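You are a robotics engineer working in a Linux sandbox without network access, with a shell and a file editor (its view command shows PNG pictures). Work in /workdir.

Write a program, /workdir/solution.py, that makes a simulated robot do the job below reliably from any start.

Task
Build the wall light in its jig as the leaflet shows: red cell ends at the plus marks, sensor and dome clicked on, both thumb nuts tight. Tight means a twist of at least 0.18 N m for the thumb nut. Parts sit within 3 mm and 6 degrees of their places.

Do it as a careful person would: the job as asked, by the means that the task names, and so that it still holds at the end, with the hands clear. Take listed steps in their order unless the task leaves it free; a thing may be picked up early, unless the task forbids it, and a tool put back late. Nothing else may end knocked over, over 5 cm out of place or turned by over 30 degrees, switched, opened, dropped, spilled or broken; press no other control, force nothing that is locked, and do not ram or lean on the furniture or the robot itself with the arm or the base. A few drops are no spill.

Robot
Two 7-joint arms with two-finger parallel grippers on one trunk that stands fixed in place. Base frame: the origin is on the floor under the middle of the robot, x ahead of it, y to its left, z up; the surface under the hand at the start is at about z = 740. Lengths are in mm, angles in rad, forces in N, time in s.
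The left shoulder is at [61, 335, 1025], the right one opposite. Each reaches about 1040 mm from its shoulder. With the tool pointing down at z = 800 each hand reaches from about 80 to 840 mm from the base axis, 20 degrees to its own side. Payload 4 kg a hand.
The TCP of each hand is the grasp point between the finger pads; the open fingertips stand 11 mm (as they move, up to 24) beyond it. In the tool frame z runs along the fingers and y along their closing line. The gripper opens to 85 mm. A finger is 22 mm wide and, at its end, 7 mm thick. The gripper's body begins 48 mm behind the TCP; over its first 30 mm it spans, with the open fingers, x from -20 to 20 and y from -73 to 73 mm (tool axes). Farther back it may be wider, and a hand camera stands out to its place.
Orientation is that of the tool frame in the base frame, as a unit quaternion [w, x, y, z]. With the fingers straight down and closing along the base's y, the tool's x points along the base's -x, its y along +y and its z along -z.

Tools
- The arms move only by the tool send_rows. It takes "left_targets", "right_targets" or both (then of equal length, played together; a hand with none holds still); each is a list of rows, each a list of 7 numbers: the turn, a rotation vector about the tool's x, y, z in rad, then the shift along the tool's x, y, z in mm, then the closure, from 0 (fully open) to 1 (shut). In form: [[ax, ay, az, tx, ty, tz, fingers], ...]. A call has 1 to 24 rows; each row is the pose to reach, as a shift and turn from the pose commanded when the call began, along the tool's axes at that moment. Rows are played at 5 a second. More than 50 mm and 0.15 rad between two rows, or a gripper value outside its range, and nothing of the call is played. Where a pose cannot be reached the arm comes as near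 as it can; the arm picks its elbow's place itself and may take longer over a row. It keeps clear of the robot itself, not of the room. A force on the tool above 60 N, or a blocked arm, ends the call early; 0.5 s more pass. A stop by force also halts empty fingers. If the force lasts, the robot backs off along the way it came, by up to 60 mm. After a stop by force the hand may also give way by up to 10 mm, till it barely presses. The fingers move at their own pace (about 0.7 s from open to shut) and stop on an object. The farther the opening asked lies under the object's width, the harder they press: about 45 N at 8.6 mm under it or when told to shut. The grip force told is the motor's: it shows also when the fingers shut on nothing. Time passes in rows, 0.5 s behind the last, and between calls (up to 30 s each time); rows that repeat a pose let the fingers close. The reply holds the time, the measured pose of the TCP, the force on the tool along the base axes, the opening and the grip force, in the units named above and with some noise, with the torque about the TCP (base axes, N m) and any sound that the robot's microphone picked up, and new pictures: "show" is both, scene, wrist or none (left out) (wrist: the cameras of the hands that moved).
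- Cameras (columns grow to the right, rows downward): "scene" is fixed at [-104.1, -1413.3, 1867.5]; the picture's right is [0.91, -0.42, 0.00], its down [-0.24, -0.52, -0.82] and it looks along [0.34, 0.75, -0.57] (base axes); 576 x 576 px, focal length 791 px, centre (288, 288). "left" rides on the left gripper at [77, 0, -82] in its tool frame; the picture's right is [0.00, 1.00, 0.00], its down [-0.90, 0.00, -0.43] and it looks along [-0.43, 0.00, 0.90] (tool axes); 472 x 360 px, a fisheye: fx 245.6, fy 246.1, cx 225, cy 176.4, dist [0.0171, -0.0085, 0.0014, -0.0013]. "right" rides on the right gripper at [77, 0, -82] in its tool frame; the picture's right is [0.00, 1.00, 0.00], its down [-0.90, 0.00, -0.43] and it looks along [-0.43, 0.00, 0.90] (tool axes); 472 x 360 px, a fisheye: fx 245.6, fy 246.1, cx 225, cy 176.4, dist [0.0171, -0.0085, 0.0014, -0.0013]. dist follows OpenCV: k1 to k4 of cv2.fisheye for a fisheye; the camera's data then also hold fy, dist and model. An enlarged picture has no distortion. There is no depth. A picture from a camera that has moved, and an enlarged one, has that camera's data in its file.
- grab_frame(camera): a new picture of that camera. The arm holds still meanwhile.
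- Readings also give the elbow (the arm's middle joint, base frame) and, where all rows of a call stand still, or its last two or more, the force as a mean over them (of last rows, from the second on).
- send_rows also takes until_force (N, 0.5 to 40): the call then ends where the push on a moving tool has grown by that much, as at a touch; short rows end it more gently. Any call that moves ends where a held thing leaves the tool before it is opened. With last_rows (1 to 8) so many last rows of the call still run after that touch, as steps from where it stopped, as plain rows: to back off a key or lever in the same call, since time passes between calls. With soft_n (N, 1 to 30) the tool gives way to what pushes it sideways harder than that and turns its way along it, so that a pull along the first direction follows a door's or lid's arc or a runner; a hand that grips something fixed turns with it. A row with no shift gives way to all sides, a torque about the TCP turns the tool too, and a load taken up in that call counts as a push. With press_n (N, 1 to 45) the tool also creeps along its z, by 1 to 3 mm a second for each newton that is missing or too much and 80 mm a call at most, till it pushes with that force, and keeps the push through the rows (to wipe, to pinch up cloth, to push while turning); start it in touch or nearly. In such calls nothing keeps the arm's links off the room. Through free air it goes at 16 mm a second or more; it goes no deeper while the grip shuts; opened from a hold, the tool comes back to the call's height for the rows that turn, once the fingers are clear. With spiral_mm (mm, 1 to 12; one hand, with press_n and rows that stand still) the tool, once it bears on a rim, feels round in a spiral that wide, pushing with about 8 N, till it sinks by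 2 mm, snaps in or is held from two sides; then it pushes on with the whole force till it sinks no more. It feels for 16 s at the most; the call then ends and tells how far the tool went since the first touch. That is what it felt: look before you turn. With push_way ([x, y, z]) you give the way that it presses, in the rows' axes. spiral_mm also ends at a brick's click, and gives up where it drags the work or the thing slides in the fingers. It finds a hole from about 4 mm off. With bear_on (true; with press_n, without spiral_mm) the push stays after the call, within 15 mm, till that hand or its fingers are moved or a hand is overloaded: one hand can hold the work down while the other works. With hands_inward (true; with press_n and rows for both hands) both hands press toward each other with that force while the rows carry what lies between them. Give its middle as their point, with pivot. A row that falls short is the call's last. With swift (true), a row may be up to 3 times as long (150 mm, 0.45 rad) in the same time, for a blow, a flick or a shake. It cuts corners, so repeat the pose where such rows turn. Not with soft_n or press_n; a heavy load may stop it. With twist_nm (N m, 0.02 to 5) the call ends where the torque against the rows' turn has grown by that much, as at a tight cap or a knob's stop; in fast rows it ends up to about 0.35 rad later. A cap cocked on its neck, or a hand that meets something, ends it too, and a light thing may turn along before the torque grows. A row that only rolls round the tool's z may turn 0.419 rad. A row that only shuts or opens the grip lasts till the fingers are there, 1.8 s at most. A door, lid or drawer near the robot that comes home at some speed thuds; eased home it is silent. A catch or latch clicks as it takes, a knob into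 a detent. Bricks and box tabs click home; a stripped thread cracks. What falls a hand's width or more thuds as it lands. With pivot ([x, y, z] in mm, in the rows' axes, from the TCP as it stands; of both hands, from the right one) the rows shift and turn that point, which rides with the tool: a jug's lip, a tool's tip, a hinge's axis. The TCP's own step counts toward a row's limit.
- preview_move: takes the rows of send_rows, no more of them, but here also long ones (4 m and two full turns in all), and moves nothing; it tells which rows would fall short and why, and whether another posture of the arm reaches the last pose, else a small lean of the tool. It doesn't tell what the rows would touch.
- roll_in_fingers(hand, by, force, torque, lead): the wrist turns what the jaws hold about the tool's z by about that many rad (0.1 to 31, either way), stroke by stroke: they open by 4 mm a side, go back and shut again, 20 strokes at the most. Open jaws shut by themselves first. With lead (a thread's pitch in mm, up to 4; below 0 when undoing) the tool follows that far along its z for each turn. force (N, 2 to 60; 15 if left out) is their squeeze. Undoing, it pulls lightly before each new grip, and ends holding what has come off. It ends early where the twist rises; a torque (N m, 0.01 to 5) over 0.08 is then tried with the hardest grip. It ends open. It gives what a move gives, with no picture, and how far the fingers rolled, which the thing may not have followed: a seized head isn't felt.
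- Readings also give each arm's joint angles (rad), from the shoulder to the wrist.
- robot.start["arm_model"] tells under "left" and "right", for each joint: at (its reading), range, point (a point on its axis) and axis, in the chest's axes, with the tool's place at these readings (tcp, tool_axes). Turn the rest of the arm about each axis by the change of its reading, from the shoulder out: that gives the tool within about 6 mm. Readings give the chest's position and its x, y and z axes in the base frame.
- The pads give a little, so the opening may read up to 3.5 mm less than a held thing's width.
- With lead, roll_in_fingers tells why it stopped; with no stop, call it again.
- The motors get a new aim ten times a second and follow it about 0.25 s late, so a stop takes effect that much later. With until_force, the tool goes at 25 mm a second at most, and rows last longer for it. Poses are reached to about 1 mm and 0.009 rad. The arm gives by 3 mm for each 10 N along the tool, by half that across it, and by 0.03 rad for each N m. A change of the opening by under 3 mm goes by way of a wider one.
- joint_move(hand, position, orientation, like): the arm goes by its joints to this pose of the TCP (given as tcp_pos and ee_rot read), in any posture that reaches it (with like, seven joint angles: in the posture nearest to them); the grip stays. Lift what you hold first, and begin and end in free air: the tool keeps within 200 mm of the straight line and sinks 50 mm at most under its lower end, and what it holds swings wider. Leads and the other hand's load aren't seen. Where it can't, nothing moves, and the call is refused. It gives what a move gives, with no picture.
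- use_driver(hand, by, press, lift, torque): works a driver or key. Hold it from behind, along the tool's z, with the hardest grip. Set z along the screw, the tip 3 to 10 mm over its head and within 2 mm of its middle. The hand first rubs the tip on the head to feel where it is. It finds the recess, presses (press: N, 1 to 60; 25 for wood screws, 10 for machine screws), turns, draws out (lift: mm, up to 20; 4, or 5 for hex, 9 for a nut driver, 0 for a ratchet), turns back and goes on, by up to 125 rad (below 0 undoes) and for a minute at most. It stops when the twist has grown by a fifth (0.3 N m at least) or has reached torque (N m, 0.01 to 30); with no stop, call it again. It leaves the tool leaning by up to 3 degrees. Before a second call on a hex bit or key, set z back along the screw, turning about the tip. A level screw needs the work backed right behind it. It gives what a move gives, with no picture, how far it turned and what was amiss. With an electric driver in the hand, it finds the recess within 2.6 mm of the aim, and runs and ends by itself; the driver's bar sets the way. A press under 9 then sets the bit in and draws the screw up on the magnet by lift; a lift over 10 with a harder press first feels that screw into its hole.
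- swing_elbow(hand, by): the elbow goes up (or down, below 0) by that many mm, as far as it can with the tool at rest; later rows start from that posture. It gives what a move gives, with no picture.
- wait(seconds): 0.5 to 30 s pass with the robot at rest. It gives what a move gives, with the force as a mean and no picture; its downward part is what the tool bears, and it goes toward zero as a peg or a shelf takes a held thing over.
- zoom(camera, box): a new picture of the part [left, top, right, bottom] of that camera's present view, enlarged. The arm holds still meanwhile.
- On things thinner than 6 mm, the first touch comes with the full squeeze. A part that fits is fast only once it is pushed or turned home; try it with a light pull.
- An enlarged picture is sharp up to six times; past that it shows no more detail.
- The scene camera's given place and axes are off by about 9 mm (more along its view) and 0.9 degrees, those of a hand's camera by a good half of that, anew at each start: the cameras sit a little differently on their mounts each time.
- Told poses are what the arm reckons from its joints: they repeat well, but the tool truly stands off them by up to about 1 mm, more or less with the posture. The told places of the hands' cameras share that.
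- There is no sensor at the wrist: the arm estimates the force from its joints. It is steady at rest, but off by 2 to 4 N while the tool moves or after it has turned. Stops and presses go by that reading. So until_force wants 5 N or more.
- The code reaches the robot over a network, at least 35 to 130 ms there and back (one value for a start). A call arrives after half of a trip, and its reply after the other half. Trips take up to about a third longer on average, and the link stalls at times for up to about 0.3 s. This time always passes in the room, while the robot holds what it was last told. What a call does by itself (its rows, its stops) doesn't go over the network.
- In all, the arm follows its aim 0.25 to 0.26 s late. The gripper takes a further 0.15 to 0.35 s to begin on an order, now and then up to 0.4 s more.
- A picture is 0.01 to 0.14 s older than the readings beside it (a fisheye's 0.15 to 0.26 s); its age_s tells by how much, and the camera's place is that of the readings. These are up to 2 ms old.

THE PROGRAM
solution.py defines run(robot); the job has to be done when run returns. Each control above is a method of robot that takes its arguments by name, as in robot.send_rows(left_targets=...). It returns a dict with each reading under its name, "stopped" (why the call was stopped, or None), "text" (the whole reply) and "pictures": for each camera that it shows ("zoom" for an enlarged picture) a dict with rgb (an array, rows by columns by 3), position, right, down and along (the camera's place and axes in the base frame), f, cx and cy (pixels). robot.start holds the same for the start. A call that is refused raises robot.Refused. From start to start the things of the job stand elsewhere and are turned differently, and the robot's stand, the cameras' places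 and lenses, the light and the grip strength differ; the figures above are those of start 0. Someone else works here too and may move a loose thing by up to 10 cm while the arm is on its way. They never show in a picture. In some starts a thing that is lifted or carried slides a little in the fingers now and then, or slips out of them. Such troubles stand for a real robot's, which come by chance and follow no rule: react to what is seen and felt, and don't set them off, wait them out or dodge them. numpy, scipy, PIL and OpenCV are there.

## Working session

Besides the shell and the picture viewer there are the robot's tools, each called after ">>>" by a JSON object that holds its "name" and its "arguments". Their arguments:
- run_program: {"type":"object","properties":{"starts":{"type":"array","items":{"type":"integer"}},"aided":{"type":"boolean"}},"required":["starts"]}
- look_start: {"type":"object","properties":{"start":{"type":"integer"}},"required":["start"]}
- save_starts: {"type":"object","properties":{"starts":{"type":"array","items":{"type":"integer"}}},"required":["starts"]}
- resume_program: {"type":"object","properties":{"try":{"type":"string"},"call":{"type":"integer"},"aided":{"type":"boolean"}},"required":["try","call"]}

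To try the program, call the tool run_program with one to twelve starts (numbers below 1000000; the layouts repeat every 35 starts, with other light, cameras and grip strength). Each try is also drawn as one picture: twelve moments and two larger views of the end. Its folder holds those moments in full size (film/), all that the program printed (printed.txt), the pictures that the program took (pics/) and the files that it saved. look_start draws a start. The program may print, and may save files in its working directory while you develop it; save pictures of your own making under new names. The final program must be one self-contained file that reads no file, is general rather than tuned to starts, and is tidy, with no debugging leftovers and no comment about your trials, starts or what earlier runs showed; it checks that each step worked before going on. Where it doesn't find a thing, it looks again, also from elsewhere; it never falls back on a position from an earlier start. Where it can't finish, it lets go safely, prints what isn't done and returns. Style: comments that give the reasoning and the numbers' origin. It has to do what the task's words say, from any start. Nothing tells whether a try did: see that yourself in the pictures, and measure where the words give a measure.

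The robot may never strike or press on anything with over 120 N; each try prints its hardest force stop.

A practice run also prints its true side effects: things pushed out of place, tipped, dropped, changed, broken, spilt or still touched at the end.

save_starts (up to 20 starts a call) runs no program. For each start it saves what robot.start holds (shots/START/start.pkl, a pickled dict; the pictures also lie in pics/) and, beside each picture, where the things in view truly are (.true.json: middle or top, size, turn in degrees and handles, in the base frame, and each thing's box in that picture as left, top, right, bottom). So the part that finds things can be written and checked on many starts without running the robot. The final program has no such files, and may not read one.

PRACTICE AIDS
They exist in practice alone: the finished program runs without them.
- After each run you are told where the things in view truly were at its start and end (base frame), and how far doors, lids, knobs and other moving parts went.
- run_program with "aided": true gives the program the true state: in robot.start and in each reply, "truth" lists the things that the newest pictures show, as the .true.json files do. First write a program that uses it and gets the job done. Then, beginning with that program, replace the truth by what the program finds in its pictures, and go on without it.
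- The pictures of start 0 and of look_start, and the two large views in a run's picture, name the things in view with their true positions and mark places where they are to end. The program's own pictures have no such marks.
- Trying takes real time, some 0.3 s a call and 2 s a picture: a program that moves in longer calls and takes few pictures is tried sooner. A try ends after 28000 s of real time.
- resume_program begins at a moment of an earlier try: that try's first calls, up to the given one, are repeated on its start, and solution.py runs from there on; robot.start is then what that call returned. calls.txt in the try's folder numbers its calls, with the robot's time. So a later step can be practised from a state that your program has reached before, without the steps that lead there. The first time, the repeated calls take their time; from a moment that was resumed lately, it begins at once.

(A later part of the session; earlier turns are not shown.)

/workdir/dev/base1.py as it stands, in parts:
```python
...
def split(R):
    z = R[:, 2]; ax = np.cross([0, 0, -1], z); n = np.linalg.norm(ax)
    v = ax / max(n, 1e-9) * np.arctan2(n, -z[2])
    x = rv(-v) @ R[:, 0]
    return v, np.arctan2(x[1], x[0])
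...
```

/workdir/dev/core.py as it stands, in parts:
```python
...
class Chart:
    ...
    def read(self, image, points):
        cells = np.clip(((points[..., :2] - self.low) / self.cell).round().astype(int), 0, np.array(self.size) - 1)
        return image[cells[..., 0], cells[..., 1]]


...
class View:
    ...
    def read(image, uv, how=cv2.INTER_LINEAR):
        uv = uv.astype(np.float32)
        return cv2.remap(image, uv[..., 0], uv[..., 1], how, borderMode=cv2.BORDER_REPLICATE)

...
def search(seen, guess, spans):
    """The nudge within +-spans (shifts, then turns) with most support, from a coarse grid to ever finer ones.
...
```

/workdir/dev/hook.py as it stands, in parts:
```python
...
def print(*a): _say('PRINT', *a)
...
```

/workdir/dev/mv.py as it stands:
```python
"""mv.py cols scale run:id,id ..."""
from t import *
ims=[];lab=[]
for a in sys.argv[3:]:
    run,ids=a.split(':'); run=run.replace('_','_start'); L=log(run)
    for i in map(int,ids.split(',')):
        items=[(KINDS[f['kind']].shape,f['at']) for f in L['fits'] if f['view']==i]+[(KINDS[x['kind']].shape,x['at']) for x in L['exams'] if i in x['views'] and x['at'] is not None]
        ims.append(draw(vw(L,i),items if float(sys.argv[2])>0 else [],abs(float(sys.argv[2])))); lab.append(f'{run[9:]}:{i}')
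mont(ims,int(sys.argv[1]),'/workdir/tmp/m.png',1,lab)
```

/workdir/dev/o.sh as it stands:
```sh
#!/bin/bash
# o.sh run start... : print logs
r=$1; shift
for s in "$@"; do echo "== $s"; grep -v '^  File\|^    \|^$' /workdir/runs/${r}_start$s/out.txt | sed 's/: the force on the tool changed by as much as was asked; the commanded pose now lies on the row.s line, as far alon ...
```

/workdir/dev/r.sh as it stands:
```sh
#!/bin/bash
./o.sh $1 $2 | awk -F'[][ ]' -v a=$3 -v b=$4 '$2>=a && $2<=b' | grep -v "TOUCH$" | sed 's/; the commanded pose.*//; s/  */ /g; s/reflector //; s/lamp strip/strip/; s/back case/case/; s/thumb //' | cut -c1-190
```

```bash
cd /workdir; cat src/02_parts.py
```

```text
# ------------------------------------------------------------------------------------------- parts
# All sizes are measured from close-ups. A part's frame lies in the middle of its underside, x along it.

BOTH = (1, -1)
STUDS = (127, -127)
LEDS = (96, 65, 34, -34, -65, -96)
BAYS = (55.5, -13.5, -82.5)
UNDERSIDE = pose(turn=(np.pi, 0, 0))


def jig_shape():
    shape = Shape(1.5).box(329, 88.7, -6, -0.6, edges=False).mark(rect(329, 88.7, -0.6))
    for a in BOTH:
        for length, width, x, y in [(10.3, 39.7, 145.5 * a, 0)] + [(23.7, 10.3, 114.8 * a, 32.7 * b) for b in BOTH]:
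            shape.loft(rect(length, width, 0, x, y), rect(length, width, 7.85, x, y),
                       rect(length - 5.6, width - 5.6, 10.75, x, y))
        for b in BOTH:
            shape.mark(disc(8.4, 0.3, 155.5 * a, 35.9 * b, 16))
    return shape


def rack_shape():
    shape = Shape(1.5).box(134, 80, 0, 4)
    for x, a, b in itertools.product((-44, 0, 44), BOTH, BOTH):
        shape.box(3, 6, 4, 12, x + 11.2 * a, 22 * b)
    return shape


def case_shape():
    """The board's bay and the plus marks are toward +x."""
    shape = Shape().box(279, 53, 0, 3.6, edges=False)
    for a, x in zip(BOTH, STUDS):
        shape.box(279.8, 2.8, 0.2, 11.4, y=25.5 * a).box(2.8, 48.2, 0.2, 11.4, 138.5 * a)
        shape.box(24.8, 2, 3.6, 9.7, 104.9, 19.55 * a)
        shape.loft(rect(17.7, 46.4, 3.6, x), rect(17.7, 46.4, 22.1, x), rect(13.1, 41.8, 25.1, x))
        shape.lathe((5, 25), (5, 46.5), x=x, n=16).lathe((5, 46.5), (5, 60.1), (3, 61.3), x=x, n=16)
    for x in (-116.9, -48, 20.9, 89.8):
        shape.box(2.7, 24.9, 3.6, 17.55, x)
    arm = np.array([[4.05, -1.25, 3.7], [4.05, 1.25, 3.7], [1.25, 1.25, 3.7]])
    plus = np.concatenate([apply(flat(yaw=k * np.pi / 2), arm) for k in range(4)])
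    for x in BAYS:
        for a, b in itertools.product(BOTH, BOTH):
            shape.box(5.8, 2.8, 3.6, 12.9, x + 22 * a, 11.1 * b)
        for y in (-18.5, 0, 18.5):
            shape.mark(plus, flat(x + 27, y))
    return shape


def board_shape():
    shape = Shape(0.7).box(25.5, 35.9, 0.1, 1.6).box(13.7, 13.7, 1.6, 18)
    for a, b in itertools.product(BOTH, BOTH):
        shape.box(5.9, 4, 1.6, 3, 6 * a, 13 * b)
    return shape


def cell_shape():
    """The red end is toward +x; as a solid of its own it gives an edge where the colour changes."""
    plus, minus = (pose((0, 0, 9), (0, side * np.pi / 2, 0)) for side in BOTH)
    return (Shape().lathe((15.9, -32.4), (18.35, -31.6), (18.35, 19.55), at=plus).mark(disc(12.5, 32.5), minus)
            .lathe((18.4, 19.55), (18.4, 30.8), (16.5, 31.6), at=plus).mark(disc(6.4, 32.4, n=16), plus))


def strip_shape():
    shape = Shape().box(268.8, 40, 0, 1.6)
    for a, x in zip(BOTH, STUDS):
        shape.mark(disc(6.05, 1.6, x, n=16)).box(24.6, 1.8, 1.6, 4.8, y=11.4 * a).box(1.8, 24.6, 1.6, 4.8, 11.4 * a)
    for x in LEDS:
        shape.lathe((9.05, 1.6), (9.05, 2.9), (5.2, 6.15), x=x, n=24)
    return shape


def cup_shape():
    return Shape().lathe((26.7, 0), (26.9, 16.1)).mark(disc(24.3, 16.1)).mark(disc(11, 0), UNDERSIDE)


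def lens_shape():
    shape = Shape().box(91.9, 32.75, 8.6, 10.4)
    for x in (-31, 0, 31):
        shape.lathe((12, 0), (20, 8.6), x=x, n=16)
    return shape


def hood_shape():
    shape = Shape().box(280, 54, 0, 37, solid=False).box(280, 54, 35, 37, edges=False)
    shape.lathe((20.7, 37), (20.7, 39.85), (18.6, 40.9)).mark(disc(14.5, 40.9))
    for a, x in zip(BOTH, STUDS):
        shape.box(280, 2.4, 0, 35, y=25.8 * a, edges=False).box(2.4, 54, 0, 35, 138.8 * a, edges=False)
        shape.mark(disc(6.2, 37, x, n=16))
    for x in LEDS:
        shape.mark(disc(23.7, 37, x)).mark(disc(23.7, -35, x), UNDERSIDE)
    return shape


def nut_shape():
    """The top rim counts twice, since it is clean where the sides are fluted."""
    shape = Shape(0.7).lathe((15.6, 0), (15.6, 5.4)).lathe((25, 5.4), (24, 15))
    return shape.mark(disc(24, 15)).mark(disc(5.6, 15)).mark(disc(5.6, 0), UNDERSIDE)


def tip_reach(width):
    """How far the fingertips stand beyond the TCP: they ride on 57.5 mm links, at 11 mm when open."""
    return np.sqrt(57.5 ** 2 - (width / 2 - 5.5) ** 2) - 33


@functools.lru_cache(None)
def hand_shape(width):
    """What the gripper hides from its camera at this opening, in the tool frame and a little oversize."""
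    inner, tip = width / 2 - 0.4, tip_reach(width)
    shape = Shape().box(62, 76, -110, -62, edges=False)
    for side in (flat(), flat(yaw=np.pi)):
        def section(depth, near, far, z):
            return rect(depth, far - near, z, y=(near + far) / 2)
        shape.loft(section(23, inner, inner + 7, tip - 38), section(23, inner, inner + 7, tip - 2), at=side, edges=False)
        shape.loft(section(29, inner + 4, inner + 16, tip - 38), section(24, inner + 4, inner + 15, tip - 7),
                   at=side, edges=False)
        shape.loft(section(41, 5, 78, -85), section(41, inner, inner + 38, tip - 45),
                   section(41, inner, inner + 18, tip - 35), at=side, edges=False)
    return shape


# The side of the two shut pads that faces the camera: a mark whose place in the tool frame never changes.
PAD_SIDE = pose((11, 0, 4.5), (0, np.pi / 2, 0))
PADS = Shape(0.3).mark(rect(34, 11.31, 0)).mark(rect(34, 1.5, 0))
FINGERS = Shape(0.3).mark(np.array([(16.9, 11.8, 0), (-4, 12, 0), (-8.3, 9.8, 0), (-8.3, -9.8, 0), (-4, -12, 0), (16.9, -11.8, 0)]))


class Kind:
    """A sort of thing. `paint` lists (colour, outline) as it looks from above; `ways` is how many turns about
    z look alike, 0 for a round thing; `crisp` is the support that its edges get where they truly are."""

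    def __init__(self, name, shape, paint, ways, crisp):
        self.name, self.shape, self.paint, self.ways, self.crisp = name, shape, paint, ways, crisp
        self.corners = np.concatenate([solid[2] for solid in shape.solids])
        self.radius = norm(self.corners[:, :2], axis=1).max()
        self.height = self.corners[:, 2].max()


JIG = Kind('jig', jig_shape(), [('pale', rect(329, 88, 0))], 2, 0.35)
RACK = Kind('rack', rack_shape(), [('grey', rect(134, 80, 0))], 2, 0.3)
CASE = Kind('back case', case_shape(), [('grey', rect(280, 54, 0))], 1, 0.25)
BOARD = Kind('driver board', board_shape(), [('resin', rect(25, 35, 0)), ('grey', rect(14, 14, 0))], 2, 0.28)
CELL = Kind('cell', cell_shape(), [('blue', rect(53, 18, 0, -6)), ('red', rect(12, 18, 0, 26.5))], 1, 0.55)
STRIP = Kind('lamp strip', strip_shape(), [('white', rect(267, 40, 0))], 2, 0.35)
SENSOR = Kind('sensor', Shape(0.7).box(19.9, 19.9, 0.2, 14).lathe((8.9, 14), (8.9, 17.4)),
              [('orange', rect(20, 20, 0)), (None, disc(9, 0))], 4, 0.45)
CUP = Kind('reflector cup', cup_shape(), [('plain', disc(27, 0)), ('glitter', disc(15, 0))], 0, 0.52)
LENS = Kind('lens', lens_shape(), [('haze', rect(92, 33, 0))], 2, 0.6)
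HOOD = Kind('hood', hood_shape(), [('yellow', rect(280, 54, 0))] + [(None, disc(24, 0, x)) for x in LEDS], 2, 0.45)
NUT = Kind('thumb nut', nut_shape(), [('black', disc(25, 0))], 0, 0.5)
DOME = Kind('dome', Shape(0.7).lathe((25.9, 0.2), (25.9, 8.9), (23.1, 13.9), (20.7, 15.9), (16, 17.3), (8, 18.8)),
            [('pale', disc(24, 0))], 0, 0.64)
STUD = Kind('stud', Shape(0.3).lathe((5, 0), (5, 11.1), (3, 12.3)), [], 0, 0.4)  # what stands out of the hood

KIT = {JIG: 1, RACK: 1, CASE: 1, BOARD: 1, CELL: 3, STRIP: 1, SENSOR: 1, CUP: 6, LENS: 2, HOOD: 1, NUT: 2, DOME: 1}
RESTS_AT = {JIG: 5.8, STRIP: 12}  # above the bench: the jig's frame is on top of its plate, the strip lies on two rests


class Grip(typing.NamedTuple):
    """How a part is held: the fingers close along its y."""
    width: float
    middle: float  # height of the faces that the pads press on
    tips: float  # height of the fingertips, which must clear both the bench and the part's seat
    entry: float  # how far above its seat the part is clear of what guides it
    slide: float = 0  # how far off its middle it may be held
    roll: float = 0  # how far the hand may lean across the closing line before the higher finger misses it


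GRIPS = {CASE: Grip(54, 6.5, 1.5, 11, 30, 0.07), BOARD: Grip(14, 12, 6, 21), CELL: Grip(18.2, 9, 1.5, 14, 5, 0.2),
         STRIP: Grip(40, 0.8, -9, 37, 30, 0.12), SENSOR: Grip(20, 10, 6, 3.5), CUP: Grip(26.8, 9, 3, 5),
         LENS: Grip(33, 9.5, 1, 8, 15, 0.15), HOOD: Grip(54, 27, 16, 50, 30, 0.2),
         NUT: Grip(25.2, 9.5, 4, 13), DOME: Grip(25.8, 5, 1.5, 4)}
SOCKET = Grip(24.6, 3.2, 1.7, 37)  # the pads slide off the thin edge of a strip that lies flat on the mat
STUD_BLOCK = Grip(19, 17, 13, 0)  # a case that lies too far out is fetched nearer by one of these,
RAKE = Grip(25, 9.5, 2.5, 0)  # and a lens that is hard to get at is raked with the open fingers
# Long parts that have rolled over by these angles are taken off their middle, which is left to the other hand.
TURNED = {STRIP: {np.pi: Grip(40, 0.8, 4.6, 0, 35), **{side * np.pi / 2: Grip(6, 3, 7, 0, LEDS[2]) for side in BOTH}},
          HOOD: {np.pi: Grip(54, 10, 20, 0, 35), **{side * np.pi / 2: Grip(37, 18.5, 18.5, 0, 35) for side in BOTH}},
          LENS: {np.pi: Grip(33, 9.5, 10.4, 0, 25)}}
```

```bash
cd /workdir/dev; python mv.py 3 1 054_148:85,88,89,91,97,98; python - <<'E'
import pickle
L=pickle.load(open('/workdir/runs/054_start148/log.pkl','rb'))
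for i in list(range(235,242))+[310,311,312]:
    n,k,r=L['calls'][i]
    print(i+1,n,{a:b for a,b in k.items() if 'targets' not in a}, r.get('stopped'), r.get('heard'), r.get('right_tcp_pos'), r.get('left_tcp_pos'), r.get('right_torque'), r.get('right_joint angles'))
E
```

```text
236 send_rows {} None None [584.7, 41.0, 843.5] [399.8, 429.9, 889.6] [0.08, -0.29, -0.03] [0.49, 0.991, -0.307, 0.955, 0.267, 1.222, 0.813]
237 send_rows {'until_force': 9} stopped in row 10 (right hand): the force on the tool changed by as much as was asked; the commanded pose now lies on the row's line, as far along as the tool got None [584.4, 40.9, 820.3] [399.8, 429.9, 889.6] [-0.19, -0.15, 0.18] [0.49, 1.016, -0.302, 0.981, 0.272, 1.173, 0.806]
238 send_rows {'until_force': 18} None None [584.9, 41.2, 820.0] [399.4, 429.9, 890.0] [-0.12, 0.16, -0.2] [0.492, 1.018, -0.302, 0.979, 0.274, 1.173, 0.806]
239 send_rows {} None None [584.7, 41.1, 822.2] [399.7, 430.0, 889.8] [0.17, 0.38, -0.05] [0.49, 1.014, -0.302, 0.977, 0.272, 1.176, 0.808]
240 send_rows {'until_force': 9} None None [584.5, 41.3, 820.2] [399.6, 430.0, 889.9] [-0.12, 0.03, 0.07] [0.492, 1.018, -0.3, 0.979, 0.274, 1.173, 0.806]
241 send_rows {'until_force': 18} None None [584.7, 41.4, 820.1] [399.4, 429.9, 890.0] [-0.13, 0.12, 0.0] [0.492, 1.018, -0.3, 0.977, 0.274, 1.173, 0.806]
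242 send_rows {} None None [584.4, 40.2, 822.9] [399.7, 430.0, 889.8] [-0.34, -0.06, -0.22] [0.489, 1.012, -0.302, 0.983, 0.272, 1.176, 0.808]
311 send_rows {} None None [399.6, -430.0, 890.1] [582.0, 40.9, 841.9] [0.17, -0.04, -0.15] [0.209, 0.36, 0.644, 2.061, -0.297, 0.81, 0.913]
312 send_rows {'until_force': 9} stopped in row 10 (left hand): the force on the tool changed by as much as was asked; the commanded pose now lies on the row's line, as far along as the tool got snap [399.6, -430.0, 890.1] [582.5, 41.1, 818.7] [0.05, 0.03, -0.15] [0.209, 0.36, 0.644, 2.061, -0.297, 0.81, 0.913]
313 send_rows {} None None [399.6, -430.0, 890.1] [582.6, 41.1, 818.7] [0.05, 0.03, -0.06] [0.209, 0.36, 0.644, 2.061, -0.297, 0.81, 0.913]
```

View /workdir/tmp/m.png

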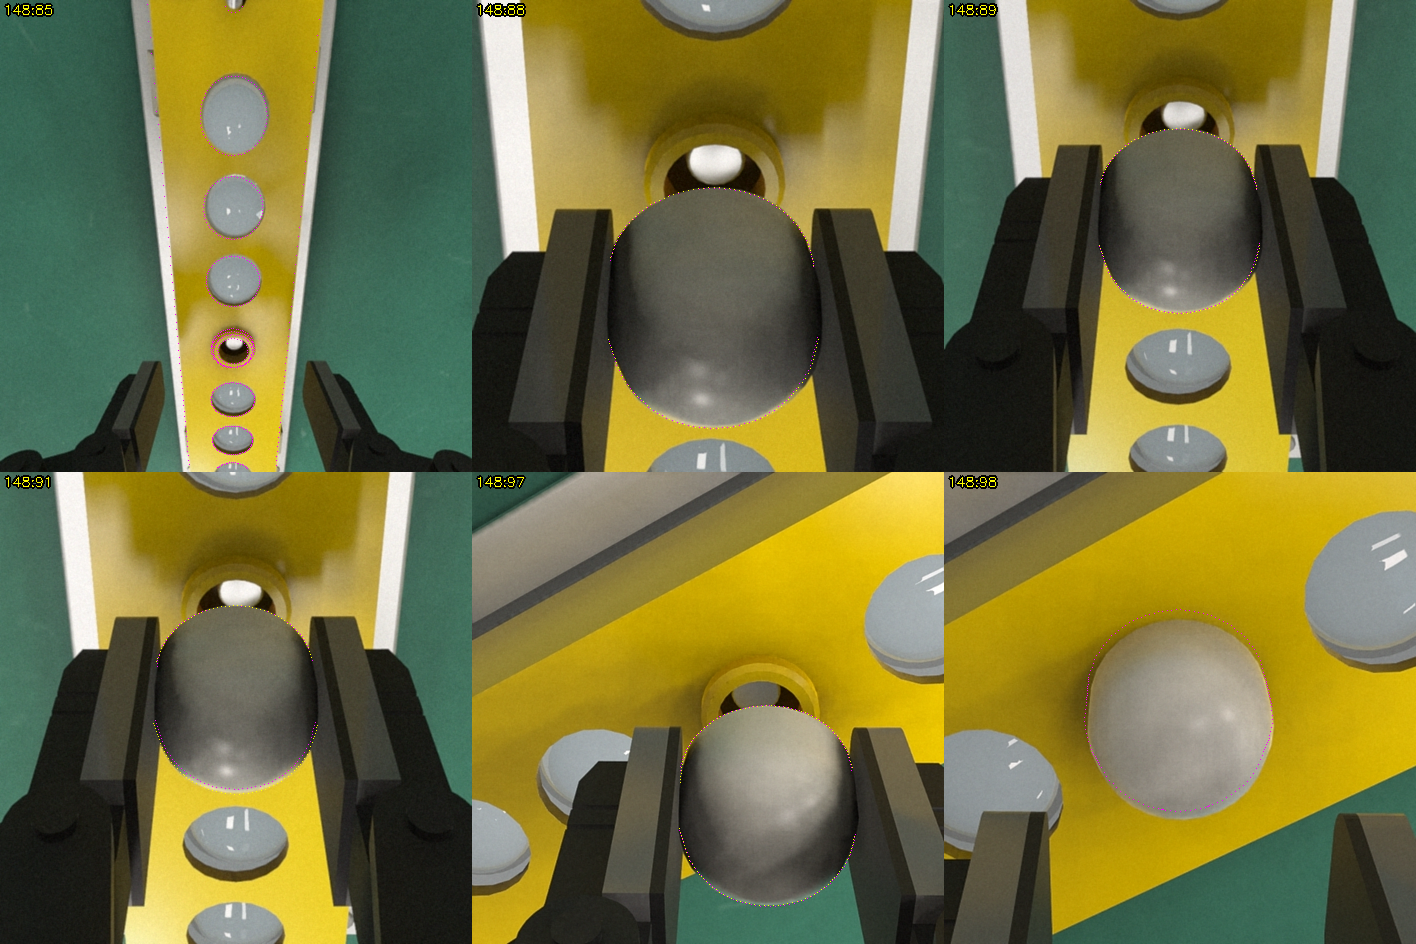

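```bash
cd /workdir/dev; cat > t60.py <<'E'
import glob,re,sys
import numpy as np
rows=[]
for f in sorted(glob.glob('/workdir/runs/0[45]*_start*/out.txt')):
    if int(f.split('/')[-2][:3])<int(sys.argv[1]): continue
    L=open(f).read().split('\n')
    table=[float(l.split()[3]) for l in L if ' SURVEY ' in l]
    if not table: continue
    for i,l in enumerate(L):
        if 'PICK '+sys.argv[2] in l:
            seg=[]
            for m in L[i+1:]:
                if ' STEP ' in m: break
                seg.append(m)
            ins=[m for m in seg if 'INSERT' in m]
            if not ins: continue
            low=[m for m in seg if 'lowered' in m]
            num=lambda s:[float(x) for x in re.findall(r'-?\d+\.?\d*',s)]
            g=[k for k,m in enumerate(seg) if 'gripped' in m][0]
            dh=num(seg[g].split('dheld=')[1])[2]
            dz=num(seg[g-1].split('d=')[1])[2]
            errs=[num(m.split('err=')[1])[2] for m in low[1:]]
            pop=any('popped' in m for m in seg)
            rows.append((1.5-dh-dz,f.split('/')[-2],'left' if ' left ' in l else 'right',re.search(r'lean=\[.*?\]',l).group(0),dh,dz,[m.split('INSERT')[1] for m in ins],errs[:4],'POP' if pop else ''))
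for r in sorted(rows): print('%.2f'%r[0],*r[1:])
E
python t60.py 45 dome
```

```text
-0.30 050_start108 left lean=[ -0. -11.   0.] 0.93 0.87 [' dome ok=True calls=2'] [-0.1] 
-0.00 050_start100 right lean=[-0. -0.  0.] 1.12 0.38 [' dome ok=False calls=18', ' dome ok=False calls=18'] [0.7, 0.6, 0.5, 2.6] 
0.19 052_start132 right lean=[-0. -0.  0.] 0.92 0.39 [' dome ok=False calls=26', ' dome ok=False calls=25'] [-0.0, -0.2, -0.2, -0.3] 
0.40 054_start148 right lean=[-0. -0.  0.] 0.53 0.57 [' dome ok=False calls=26', ' dome ok=False calls=26'] [0.5, 0.2, 0.4, 0.3] 
0.44 051_start116 right lean=[ -0. -11.   0.] 0.23 0.83 [' dome ok=True calls=2'] [1.5] 
0.54 050_start107 right lean=[-0. -0.  0.] 1.12 -0.16 [' dome ok=True calls=12'] [0.9, 0.9, 0.9, 1.0] 
0.64 051_start114 right lean=[ -0. -17.   0.] 0.63 0.23 [' dome ok=True calls=2'] [0.0] 
0.72 053_start136 right lean=[ -0. -17.   0.] 0.21 0.57 [' dome ok=True calls=7'] [2.0, 2.1, 1.8, 1.0] 
0.82 052_start133 right lean=[ -0. -11.   0.] 0.34 0.34 [' dome ok=True calls=2'] [-0.5] 
0.95 052_start124 right lean=[-0. -0.  0.] 0.02 0.53 [' dome ok=True calls=2'] [-0.7] 
0.98 051_start120 right lean=[ -0. -11.   0.] -0.37 0.89 [' dome ok=True calls=2'] [-1.5] 
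1.01 052_start134 right lean=[-0. -0.  0.] -0.18 0.67 [' dome ok=True calls=2'] [-1.4] 
1.02 051_start121 right lean=[-0. -0.  0.] -0.18 0.66 [' dome ok=True calls=2'] [-0.0] 
1.04 054_start148 left lean=[-0. -0.  0.] 1.22 -0.76 [' dome ok=True calls=2'] [-0.4] 
1.12 053_start146 right lean=[-0. -0.  0.] 0.32 0.06 [' dome ok=True calls=2'] [-0.6] 
1.14 052_start130 right lean=[-0. -6.  0.] 0.1 0.26 [' dome ok=True calls=2'] [-0.5] 
1.17 050_start109 right lean=[-0. -0.  0.] 0.32 0.01 [' dome ok=True calls=2'] [-0.9] 
1.19 054_start149 right lean=[ -0. -17.   0.] -0.09 0.4 [' dome ok=True calls=2'] [0.7] 
1.19 054_start151 right lean=[ -0. -11.   0.] -0.08 0.39 [' dome ok=True calls=20'] [2.7, 2.9, 2.8, 2.7] 
1.24 053_start136 left lean=[-0. -0.  0.] 0.8 -0.54 [' dome ok=True calls=2'] [1.0] 
1.25 054_start153 right lean=[-0. -0.  0.] 0.22 0.03 [' dome ok=True calls=2'] [-0.9] 
1.28 051_start113 right lean=[-0. -0.  0.] 0.12 0.1 [' dome ok=True calls=2'] [-0.4] 
1.32 052_start131 right lean=[-0. -6.  0.] -0.6 0.78 [' dome ok=True calls=2'] [-0.6] 
1.35 053_start137 right lean=[-0. -0.  0.] 0.52 -0.37 [' dome ok=True calls=2'] [-0.4] 
1.39 052_start125 right lean=[-0. -0.  0.] 0.52 -0.41 [' dome ok=True calls=2'] [-0.4] 
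1.42 053_start142 right lean=[-0. -0.  0.] 0.52 -0.44 [' dome ok=True calls=2'] [-0.1] 
1.43 050_start105 right lean=[-0. -0.  0.] 0.22 -0.15 [' dome ok=True calls=2'] [-0.9] 
1.43 054_start155 right lean=[ -0. -11.   0.] -0.36 0.43 [' dome ok=True calls=2'] [-0.2] 
1.44 046_start39 right lean=[-0. -0.  0.] 0.42 -0.36 [' dome ok=True calls=2'] [-0.3] 
1.45 050_start102 right lean=[-0. -0.  0.] 0.12 -0.07 [' dome ok=True calls=2'] [-0.4] 
1.46 051_start115 right lean=[-0. -0.  0.] -0.37 0.41 [' dome ok=True calls=2'] [-1.0] 
1.49 053_start143 right lean=[ -0. -17.   0.] -0.19 0.2 [' dome ok=True calls=2'] [0.6] 
1.51 054_start157 right lean=[-0. -0.  0.] 0.22 -0.23 [' dome ok=True calls=2'] [-0.8] 
1.54 053_start139 right lean=[-0. -0.  0.] -0.27 0.23 [' dome ok=True calls=2'] [-1.2] 
1.61 052_start127 right lean=[-0. -6.  0.] 0.41 -0.52 [' dome ok=True calls=2'] [-0.5] 
1.64 050_start106 right lean=[-0. -0.  0.] -0.18 0.04 [' dome ok=True calls=2'] [-1.0] 
1.64 054_start150 right lean=[-0. -0.  0.] -0.08 -0.06 [' dome ok=True calls=2'] [-1.0] 
1.67 050_start103 right lean=[-0. -0.  0.] 0.52 -0.69 [' dome ok=True calls=2'] [0.3] 
1.69 046_start35 right lean=[-0. -0.  0.] 0.42 -0.61 [' dome ok=True calls=2'] [-0.7] 
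1.69 050_start101 right lean=[ -0. -17.   0.] -0.38 0.19 [' dome ok=True calls=2'] [0.7] 
1.70 046_start66 right lean=[ -0. -17.   0.] -0.49 0.29 [' dome ok=True calls=2'] [0.2] 
1.71 050_start111 right lean=[-0. -0.  0.] 0.22 -0.43 [' dome ok=True calls=2'] [-0.8] 
1.72 053_start144 right lean=[-0. -0.  0.] -0.18 -0.04 [' dome ok=True calls=2'] [-0.6] 
1.74 052_start126 right lean=[-0. -0.  0.] -0.08 -0.16 [' dome ok=True calls=2'] [-0.7] 
1.75 054_start152 right lean=[-0. -0.  0.] 0.12 -0.37 [' dome ok=True calls=2'] [-0.3] 
1.78 051_start118 right lean=[-0. -0.  0.] -0.28 -0.0 [' dome ok=True calls=2'] [-0.9] 
1.80 053_start140 right lean=[-0. -0.  0.] 0.22 -0.52 [' dome ok=True calls=2'] [-0.6] 
1.86 052_start132 left lean=[-0. -0.  0.] -0.08 -0.28 [' dome ok=True calls=2'] [-2.0] 
1.93 054_start158 right lean=[-0. -0.  0.] -0.28 -0.15 [' dome ok=True calls=2'] [-1.7] 
1.94 051_start112 right lean=[-0. -0.  0.] 0.02 -0.46 [' dome ok=True calls=2'] [-0.8] 
1.97 046_start42 right lean=[-0. -0.  0.] 0.12 -0.59 [' dome ok=True calls=2'] [-0.7] 
2.02 046_start53 right lean=[-0. -0.  0.] -0.18 -0.34 [' dome ok=True calls=2'] [-0.7] 
2.02 051_start119 right lean=[-0. -0.  0.] -0.28 -0.24 [' dome ok=True calls=2'] [-0.9] 
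2.03 053_start137 left lean=[-0. -0.  0.] -0.03 -0.5 [' dome ok=True calls=2'] [0.4] 
2.04 053_start147 right lean=[-0. -0.  0.] -0.28 -0.26 [' dome ok=True calls=2'] [0.6] 
2.06 050_start100 left lean=[-0. -0.  0.] 0.02 -0.58 [' dome ok=True calls=2'] [-0.8] 
2.06 054_start141 right lean=[-0. -0.  0.] 0.02 -0.58 [' dome ok=True calls=2'] [-0.4] 
2.23 051_start117 right lean=[-0. -0.  0.] -0.48 -0.25 [' dome ok=True calls=2'] [-0.9] 
2.23 050_start110 right lean=[-0. -0.  0.] -0.78 0.05 [' dome ok=True calls=2'] [-0.6] 
2.34 052_start135 right lean=[-0. -0.  0.] -0.48 -0.36 [' dome ok=True calls=2'] [-1.3] 
2.36 053_start145 right lean=[-0. -0.  0.] -0.48 -0.38 [' dome ok=True calls=2'] [0.1] 
2.37 051_start122 right lean=[-0. -0.  0.] -1.28 0.41 [' dome ok=True calls=2'] [-0.9] 
2.47 050_start104 right lean=[-0. -0.  0.] -0.47 -0.5 [' dome ok=True calls=2'] [-1.1] 
2.50 054_start154 right lean=[-0. -0.  0.] -0.38 -0.62 [' dome ok=True calls=2'] [1.0] 
2.51 052_start129 right lean=[-0. 11.  0.] -0.18 -0.83 [' dome ok=True calls=2'] [0.7] 
2.52 046_start39 right lean=[-0. -6.  0.] -0.47 -0.55 [' dome ok=False calls=18', ' dome ok=False calls=18'] [3.1, 2.8, 2.7, 2.8] 
2.75 054_start156 right lean=[-0. -0.  0.] -0.28 -0.97 [' dome ok=True calls=2'] [0.1] 
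3.11 052_start128 right lean=[ -0. -11.   0.] -0.17 -1.44 [' dome ok=True calls=2'] [-0.1] 
3.23 051_start123 right lean=[-0. -0.  0.] -0.48 -1.25 [' dome ok=True calls=2'] [0.3] 
3.26 053_start138 right lean=[-0. -0.  0.] -1.67 -0.09 [' dome ok=True calls=2'] [0.6] 
```

```bash
cd /workdir; sed -n 80,230p src/06_plan.py; cd dev; python t60.py 45 sensor | awk '{print}' | grep -v "calls=2'" ; python t60.py 45 sensor | wc -l
```

```text
            found.append(Hold(cost, grip, inv(hand), proper))
    for yaw in {CASE: (0, np.pi), CELL: (0, np.pi), BOARD: (0, np.pi / 2)}.get(kind, (0,)):
        for pitch in np.linspace(-LEAN, LEAN, 13):
            cost = 8 * abs(pitch) + 12 * pitch ** 2
            for slide, roll in itertools.product({0, usual.slide, -usual.slide}, set(np.linspace(-1, 1, 7) * usual.roll)):
                add(usual, cost + 2 * bool(slide) + 40 * abs(roll), yaw, pitch, roll, (slide, 0))
            for side in BOTH:
                if kind is CASE:
                    add(STUD_BLOCK, cost + 10, yaw + np.pi / 2, pitch, spot=(side * STUDS[0], 0))
                if kind is STRIP:
                    add(SOCKET, cost + 8 + 2 * side, (1 + side) * np.pi / 4, pitch)
                if kind is LENS and side * pitch < -0.25:  # fingers that lean over the far edge keep it from tipping
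                    add(RAKE, cost + 5, np.pi / 2, pitch, spot=(0, 33 * side))
            if kind in (CELL, LENS):  # with the very tips, where a finger would stand on the jig's plate
                add(usual._replace(tips=6.5), cost + 8, yaw, pitch)
        if kind.radius < 40:  # from the side or from below, for a part that has tipped over
            for pitch, side, aside, beyond in itertools.product(np.arange(0.65, 2.7, 0.1), BOTH, (0, 6, -6), (6, 3.5, 1)):
                add(usual, 9 + 10 * pitch + abs(aside) / 6 - beyond / 2, yaw, side * pitch, aside=aside, beyond=beyond)
        if not kind.ways:  # straight from below, to be handed over
            add(usual, 12, yaw, np.pi, beyond=4)
        if kind is LENS:  # by its middle cone, if it is upside down
            add(RAKE, 25, yaw, np.pi, beyond=-3)
        for (roll, grip), side in itertools.product(TURNED.get(kind, {}).items(), BOTH):
            add(grip, 12, yaw, 0, roll, (side * grip.slide, 0), beyond=grip.tips - grip.middle)
    return sorted(found, key=lambda hold: hold.cost)


def rolled_over(held):
    """Whether a part is held from straight below, or by its top and bottom: then it takes both hands to right it."""
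    return max(held[2, 2], abs(held[1, 2])) > 0.99


class Plan(typing.NamedTuple):
    cost: float
    arm: Arm
    hand: np.ndarray  # the tool's pose at the grip
    opening: float
    hold: Hold


def turning(arm, start, goal):
    """A small cost for turning the hand, which takes time."""
    first, last = (arm.bearing(at) + arm.twist(at) for at in (start, goal))
    return 0.3 * abs(last - first)


def plan_setting(arm, kind, held, width, start, seats, relief):
    """(cost, the tool's pose) to set down a part held this way. Of a tipped part, as far upright as the lean allows."""
    options = []
    for at in seats:
        hand = at @ inv(held)
        lean, yaw = lean_and_yaw(hand)
        if norm(lean) > LEAN + 0.04 and kind.radius < 40:
            hand = hand_pose((0, 0, 0), yaw, LEAN * unit(lean))
            points = apply(hand, np.r_[apply(held, kind.corners), hand_points(round(width + 5))[0]])
            hand[:3, 3] = at[:3, 3] - (*(hand @ held)[:2, 3], points[:, 2].min())
        cost = arm.strain(raised(hand, GRIPS[kind].entry + 20))
        if cost < np.inf:
            cost += relief.crowding(hand, width + 5) + turning(arm, start, hand)
        options.append((cost, hand))
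    return min(options, key=lambda option: option[0])


def plan_grip(arms, thing, around, seats, at_seat, stop_over):
    """The easiest way to take a thing such that the same hand can set it on a seat, or None.
    For a stop-over on the mat, any grip will do."""
    kind, best = thing.kind, None
    for hold in holds(kind):
        if best and hold.cost > best.cost:
            break
        for arm in arms if hold.proper or stop_over else ():
            if arm.sign * hold.held[1, 2] < -0.9:  # its top would face away from the other hand
                continue
            options, width = [], hold.grip.width
            for at in alike(kind, thing.pose):
                hand = at @ inv(hold.held)
                strain = max(arm.strain(hand), arm.strain(raised(hand, HOVER)))
                if strain < np.inf and apply(hand, hand_points(round(width))[0])[:, 2].min() > around.table - 1.5:
                    cost, shut = strain + turning(arm, arm.pose, hand), around.crowding(hand, width)
                    options += [(cost + max(shut, around.crowding(hand, width + spare)) + 8 / spare, hand, width + spare)
                                for spare in (18, 10, 6)]
            if options:
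                cost, hand, opening = min(options, key=lambda option: option[0])
                cost += hold.cost + (0 if rolled_over(hold.held) else plan_setting(arm, kind, hold.held, width, hand, seats, at_seat)[0])
                if cost < (best.cost if best else np.inf):
                    best = Plan(cost, arm, hand, opening, hold)
    return best


def cheapest_way(points, cost, start, end):
    """The way from one of these points to another, through neighbours, with the least summed cost."""
    a, b = cKDTree(points).query_pairs(32, output_type='ndarray').T
    graph = sparse.coo_matrix(((norm(points[a] - points[b], axis=1) + 0.1) * (cost[a] + cost[b]), (a, b)), (len(points),) * 2)
    following, way = sparse.csgraph.dijkstra(graph, False, end, True)[1], [start]
    while way[-1] != end:
        way.append(following[way[-1]])
    return points[way]


def plan_way(arm, goal, z, extent, room, step, turn, toll=lambda spots: 0):
    """Poses at height z, at most `step` and `turn` apart, that lead to above the goal. All that moves (`extent`,
    in the tool frame) keeps off the leaflet and the walls, also as it turns; `toll` is a cost for passing over a spot."""
    angle, turned = arm.turning_to(goal)
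    ends = np.array([arm.aim[:3, 3], goal[:3, 3]]) * (1, 1, 0)
    spots = np.r_[ends, Chart(ends.min(0) - 200, ends.max(0) + 200, 14).points(0).reshape(-1, 3)]
    layers = int(angle / 0.2) + 1  # the turn is a third axis of the grid
    hands = [turned((0, 0, z), k / layers) for k in range(layers + 1)]
    free = np.array([room(spots[:, None] + apply(hand, extent)).min(1) for hand in hands])
    stretch = np.array([arm.stretch(spots + z * UP, hand[:3, 2]) for hand in hands])
    points = (spots + 14 * np.arange(layers + 1)[:, None, None] * UP).reshape(-1, 3)
    cost = (1 + toll(spots) + np.minimum(6 * stretch, 50) + 3 * ramp(free, 50, 20) + 100 * ramp(free, 20, -60)).ravel()
    way = cheapest_way(points, cost, 0, layers * len(spots) + 1) / (1, 1, 14 * layers)
    moves = abs(np.diff(way, axis=0))
    rows = np.r_[0, np.cumsum(np.maximum(norm(moves[:, :2], axis=1) / step, angle * moves[:, 2] / turn) + 1e-3)]
    samples = [np.interp(np.linspace(0, rows[-1], int(rows[-1]) + 2), rows, values) for values in way.T]
    return np.array([turned((x, y, z), share) for x, y, share in zip(*samples)])


def hull_points(points):
    """Some points that stand for all these, seen from along z: the outermost one in each square of 25 mm."""
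    points = points[np.argsort(-norm(points[:, :2], axis=1))]
    return points[np.unique(points[:, :2] // 25, axis=0, return_index=True)[1]]


def plan_travel(arm, goal, height, room):
    """Swift poses for an empty hand: up to a height, across, and down. Swift rows cut corners unless repeated."""
    first, last = (raised(at, max(height - at[2, 3], 0)) for at in (arm.aim, goal))
    extent, across = hull_points(hand_points(85)[1]), arm.line(first, last, 60, 0.3)
    free = room(apply(np.array([first] + across), extent)).min(1)
    if free.min() < min(free[0], free[-1], 20) - 5:
        across = list(plan_way(arm, last, last[2, 3] / 2 + first[2, 3] / 2, extent, room, 45, 0.3))
    return plumb(arm.aim, first[2, 3]) + [first] + across + [last] + plumb(last, goal[2, 3]) + [goal]


def plan_carry(arm, goal, relief):
    """Poses that take the load to above the goal. It stays low, and a small one over the bare mat as long
    as it can, so that it comes to no harm and does none if it slips."""
    kind = arm.load.kind
    extent = np.concatenate([apply(arm.held, np.r_[kind.corners, kind.shape.edges[::4, 0]]), *hand_points(round(arm.width))])
    hands = plan_way(arm, goal, relief.table + 45, hull_points(extent), relief.room, 26, 0.14,
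                     lambda spots: 5 * (kind.radius < 100) * ramp(relief.clearance(spots + relief.table * UP, 25), 0, -40))
    swept = apply(hands, extent)
    # 23 mm clears every small part, even one that has been moved since it was seen.
    rises = np.maximum(9 - relief.clearance(swept, 14), relief.table + 23 - swept[..., 2]).max(1)
    rises = ndimage.grey_dilation(rises, structure=[-90, -60, -30, 0, 0, 0, -30, -60, -90], mode='nearest')
    return plumb(arm.aim, hands[0, 2, 3] + rises[0]) + [raised(hand, rise) for hand, rise in zip(hands, rises)]


-0.12 046_start48 left lean=[-0. -0.  0.] 0.42 1.2 [' sensor ok=False calls=22', ' sensor ok=False calls=22'] [1.1, 1.1, 0.8, 1.4] 
0.06 046_start48 left lean=[-0. -0.  0.] 0.43 1.01 [' sensor ok=False calls=22', ' sensor ok=False calls=22'] [4.0, 4.0, 4.0, 3.8] 
0.26 046_start48 left lean=[-0. -0.  0.] 0.62 0.62 [' sensor ok=False calls=22', ' sensor ok=False calls=22'] [2.5, 2.5, 2.4, 2.7] 
0.78 046_start48 left lean=[-0. -0.  0.] 0.42 0.3 [' sensor ok=False calls=22', ' sensor ok=False calls=22'] [3.6, 3.7, 3.5, 3.7] 
1.18 046_start48 left lean=[-0. -0.  0.] 0.22 0.1 [' sensor ok=False calls=22', ' sensor ok=False calls=22'] [3.9, 3.8, 3.8, 3.7] 
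1.43 050_start101 left lean=[ -0. -23.   0.] -0.32 0.39 [' sensor ok=False calls=22', ' sensor ok=False calls=22'] [-2.2, -1.8, -1.6, -1.8] 
70
```

```bash
cd /workdir/dev; grep -l "popped" ../runs/05*/out.txt; for r in 053_start136 053_start137; do grep -n -B14 -A1 "popped" ../runs/$r/out.txt | cut -c1-170; done; ./r.sh 054 151 262 288 | cut -c1-170
```

```text
[263 476] fit#91 v96 dome m=0.37 d=[-1.22 -0.5 0.39] [1 0 0] z=740.4
[263 476] gripped w=26.0 dheld=[-1.63 -0.45 -0.08] [3 5 3] F=[ 0.2 -0.1 -0.5]
[265 481] fit#92 v97 dome m=0.40 d=[0.25 0.13 0.55] [0 0 0] z=819.1
[265 481] fit#93 v97 dome m=0.71 d=[1.62 0.41 2.66] [ 29 -13 0] z=821.2
[265 481] hold d=[1.62 0.41 2.66] [ 29 -13 0]
[265 481] reg v97 err=[0.3 0.5 0.3] 4 m=0.64
[265 481] carrier d=[ 0.05 -0.06 -0.02] [0 3 5] m=0.63
[267 485] lowered err=[0.7 0.4 2.7] [-1 -5 2] F=[-1.8 0. -0.5]
[269 487] lowered err=[ 0.3 -0. 2.9] [-1 -5 2] F=[-0.3 -1.2 2.4]
[271 490] lowered err=[0.7 0.2 2.8] [ 3 -9 3] F=[ 0.1 -0.9 3.2]
[273 492] lowered err=[0.8 0.4 2.7] [-2 -2 2] F=[ 0.1 -0.7 1.3]
[274 494] lowered err=[0.8 0.5 2.7] [ 3 -5 1] F=[-1.1 0.5 1.6]
[276 497] lowered err=[1.1 0.5 2.7] [ 3 -5 1] F=[0.2 1.6 0.7]
[277 499] lowered err=[0.8 0.1 2.7] [ 7 -6 -1] F=[-0.5 -0.2 2.2]
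[279 502] lowered err=[1.4 0.7 3. ] [ 7 -7 -3] F=[-0.8 -1.1 2.6]
[280 504] lowered err=[1.2 0.9 2.9] [3 4 0] F=[0. 1.4 3.5]
[282 506] lowered err=[1.9 0.7 2.9] [3 4 0] F=[-1.3 -0.4 2.9]
[283 508] lowered err=[1.6 0.2 2.8] [ 9 -2 2] F=[-0.7 -0.1 2. ]
[285 510] lowered err=[0.7 0.1 2.5] [ 9 -1 -1] F=[-1.1 -1.3 0.9]
[285 510] INSERT dome ok=True calls=20
[288 513] reg v98 err=[0.7 1.4 0.2] 2 m=0.67
[288 513] carrier d=[-0.04 0.01 0. ] [0 0 1] m=0.66
[288 513] fit#94 v98 dome m=0.85 d=[0.56 0.24 1.22] [ 1 -13 0] z=796.0
[288 513] SEAT dome shows=True sits=True off=[0.59 0.2 1.22] [ 1 -13 0]
[288 513] STEP 17 nut
```

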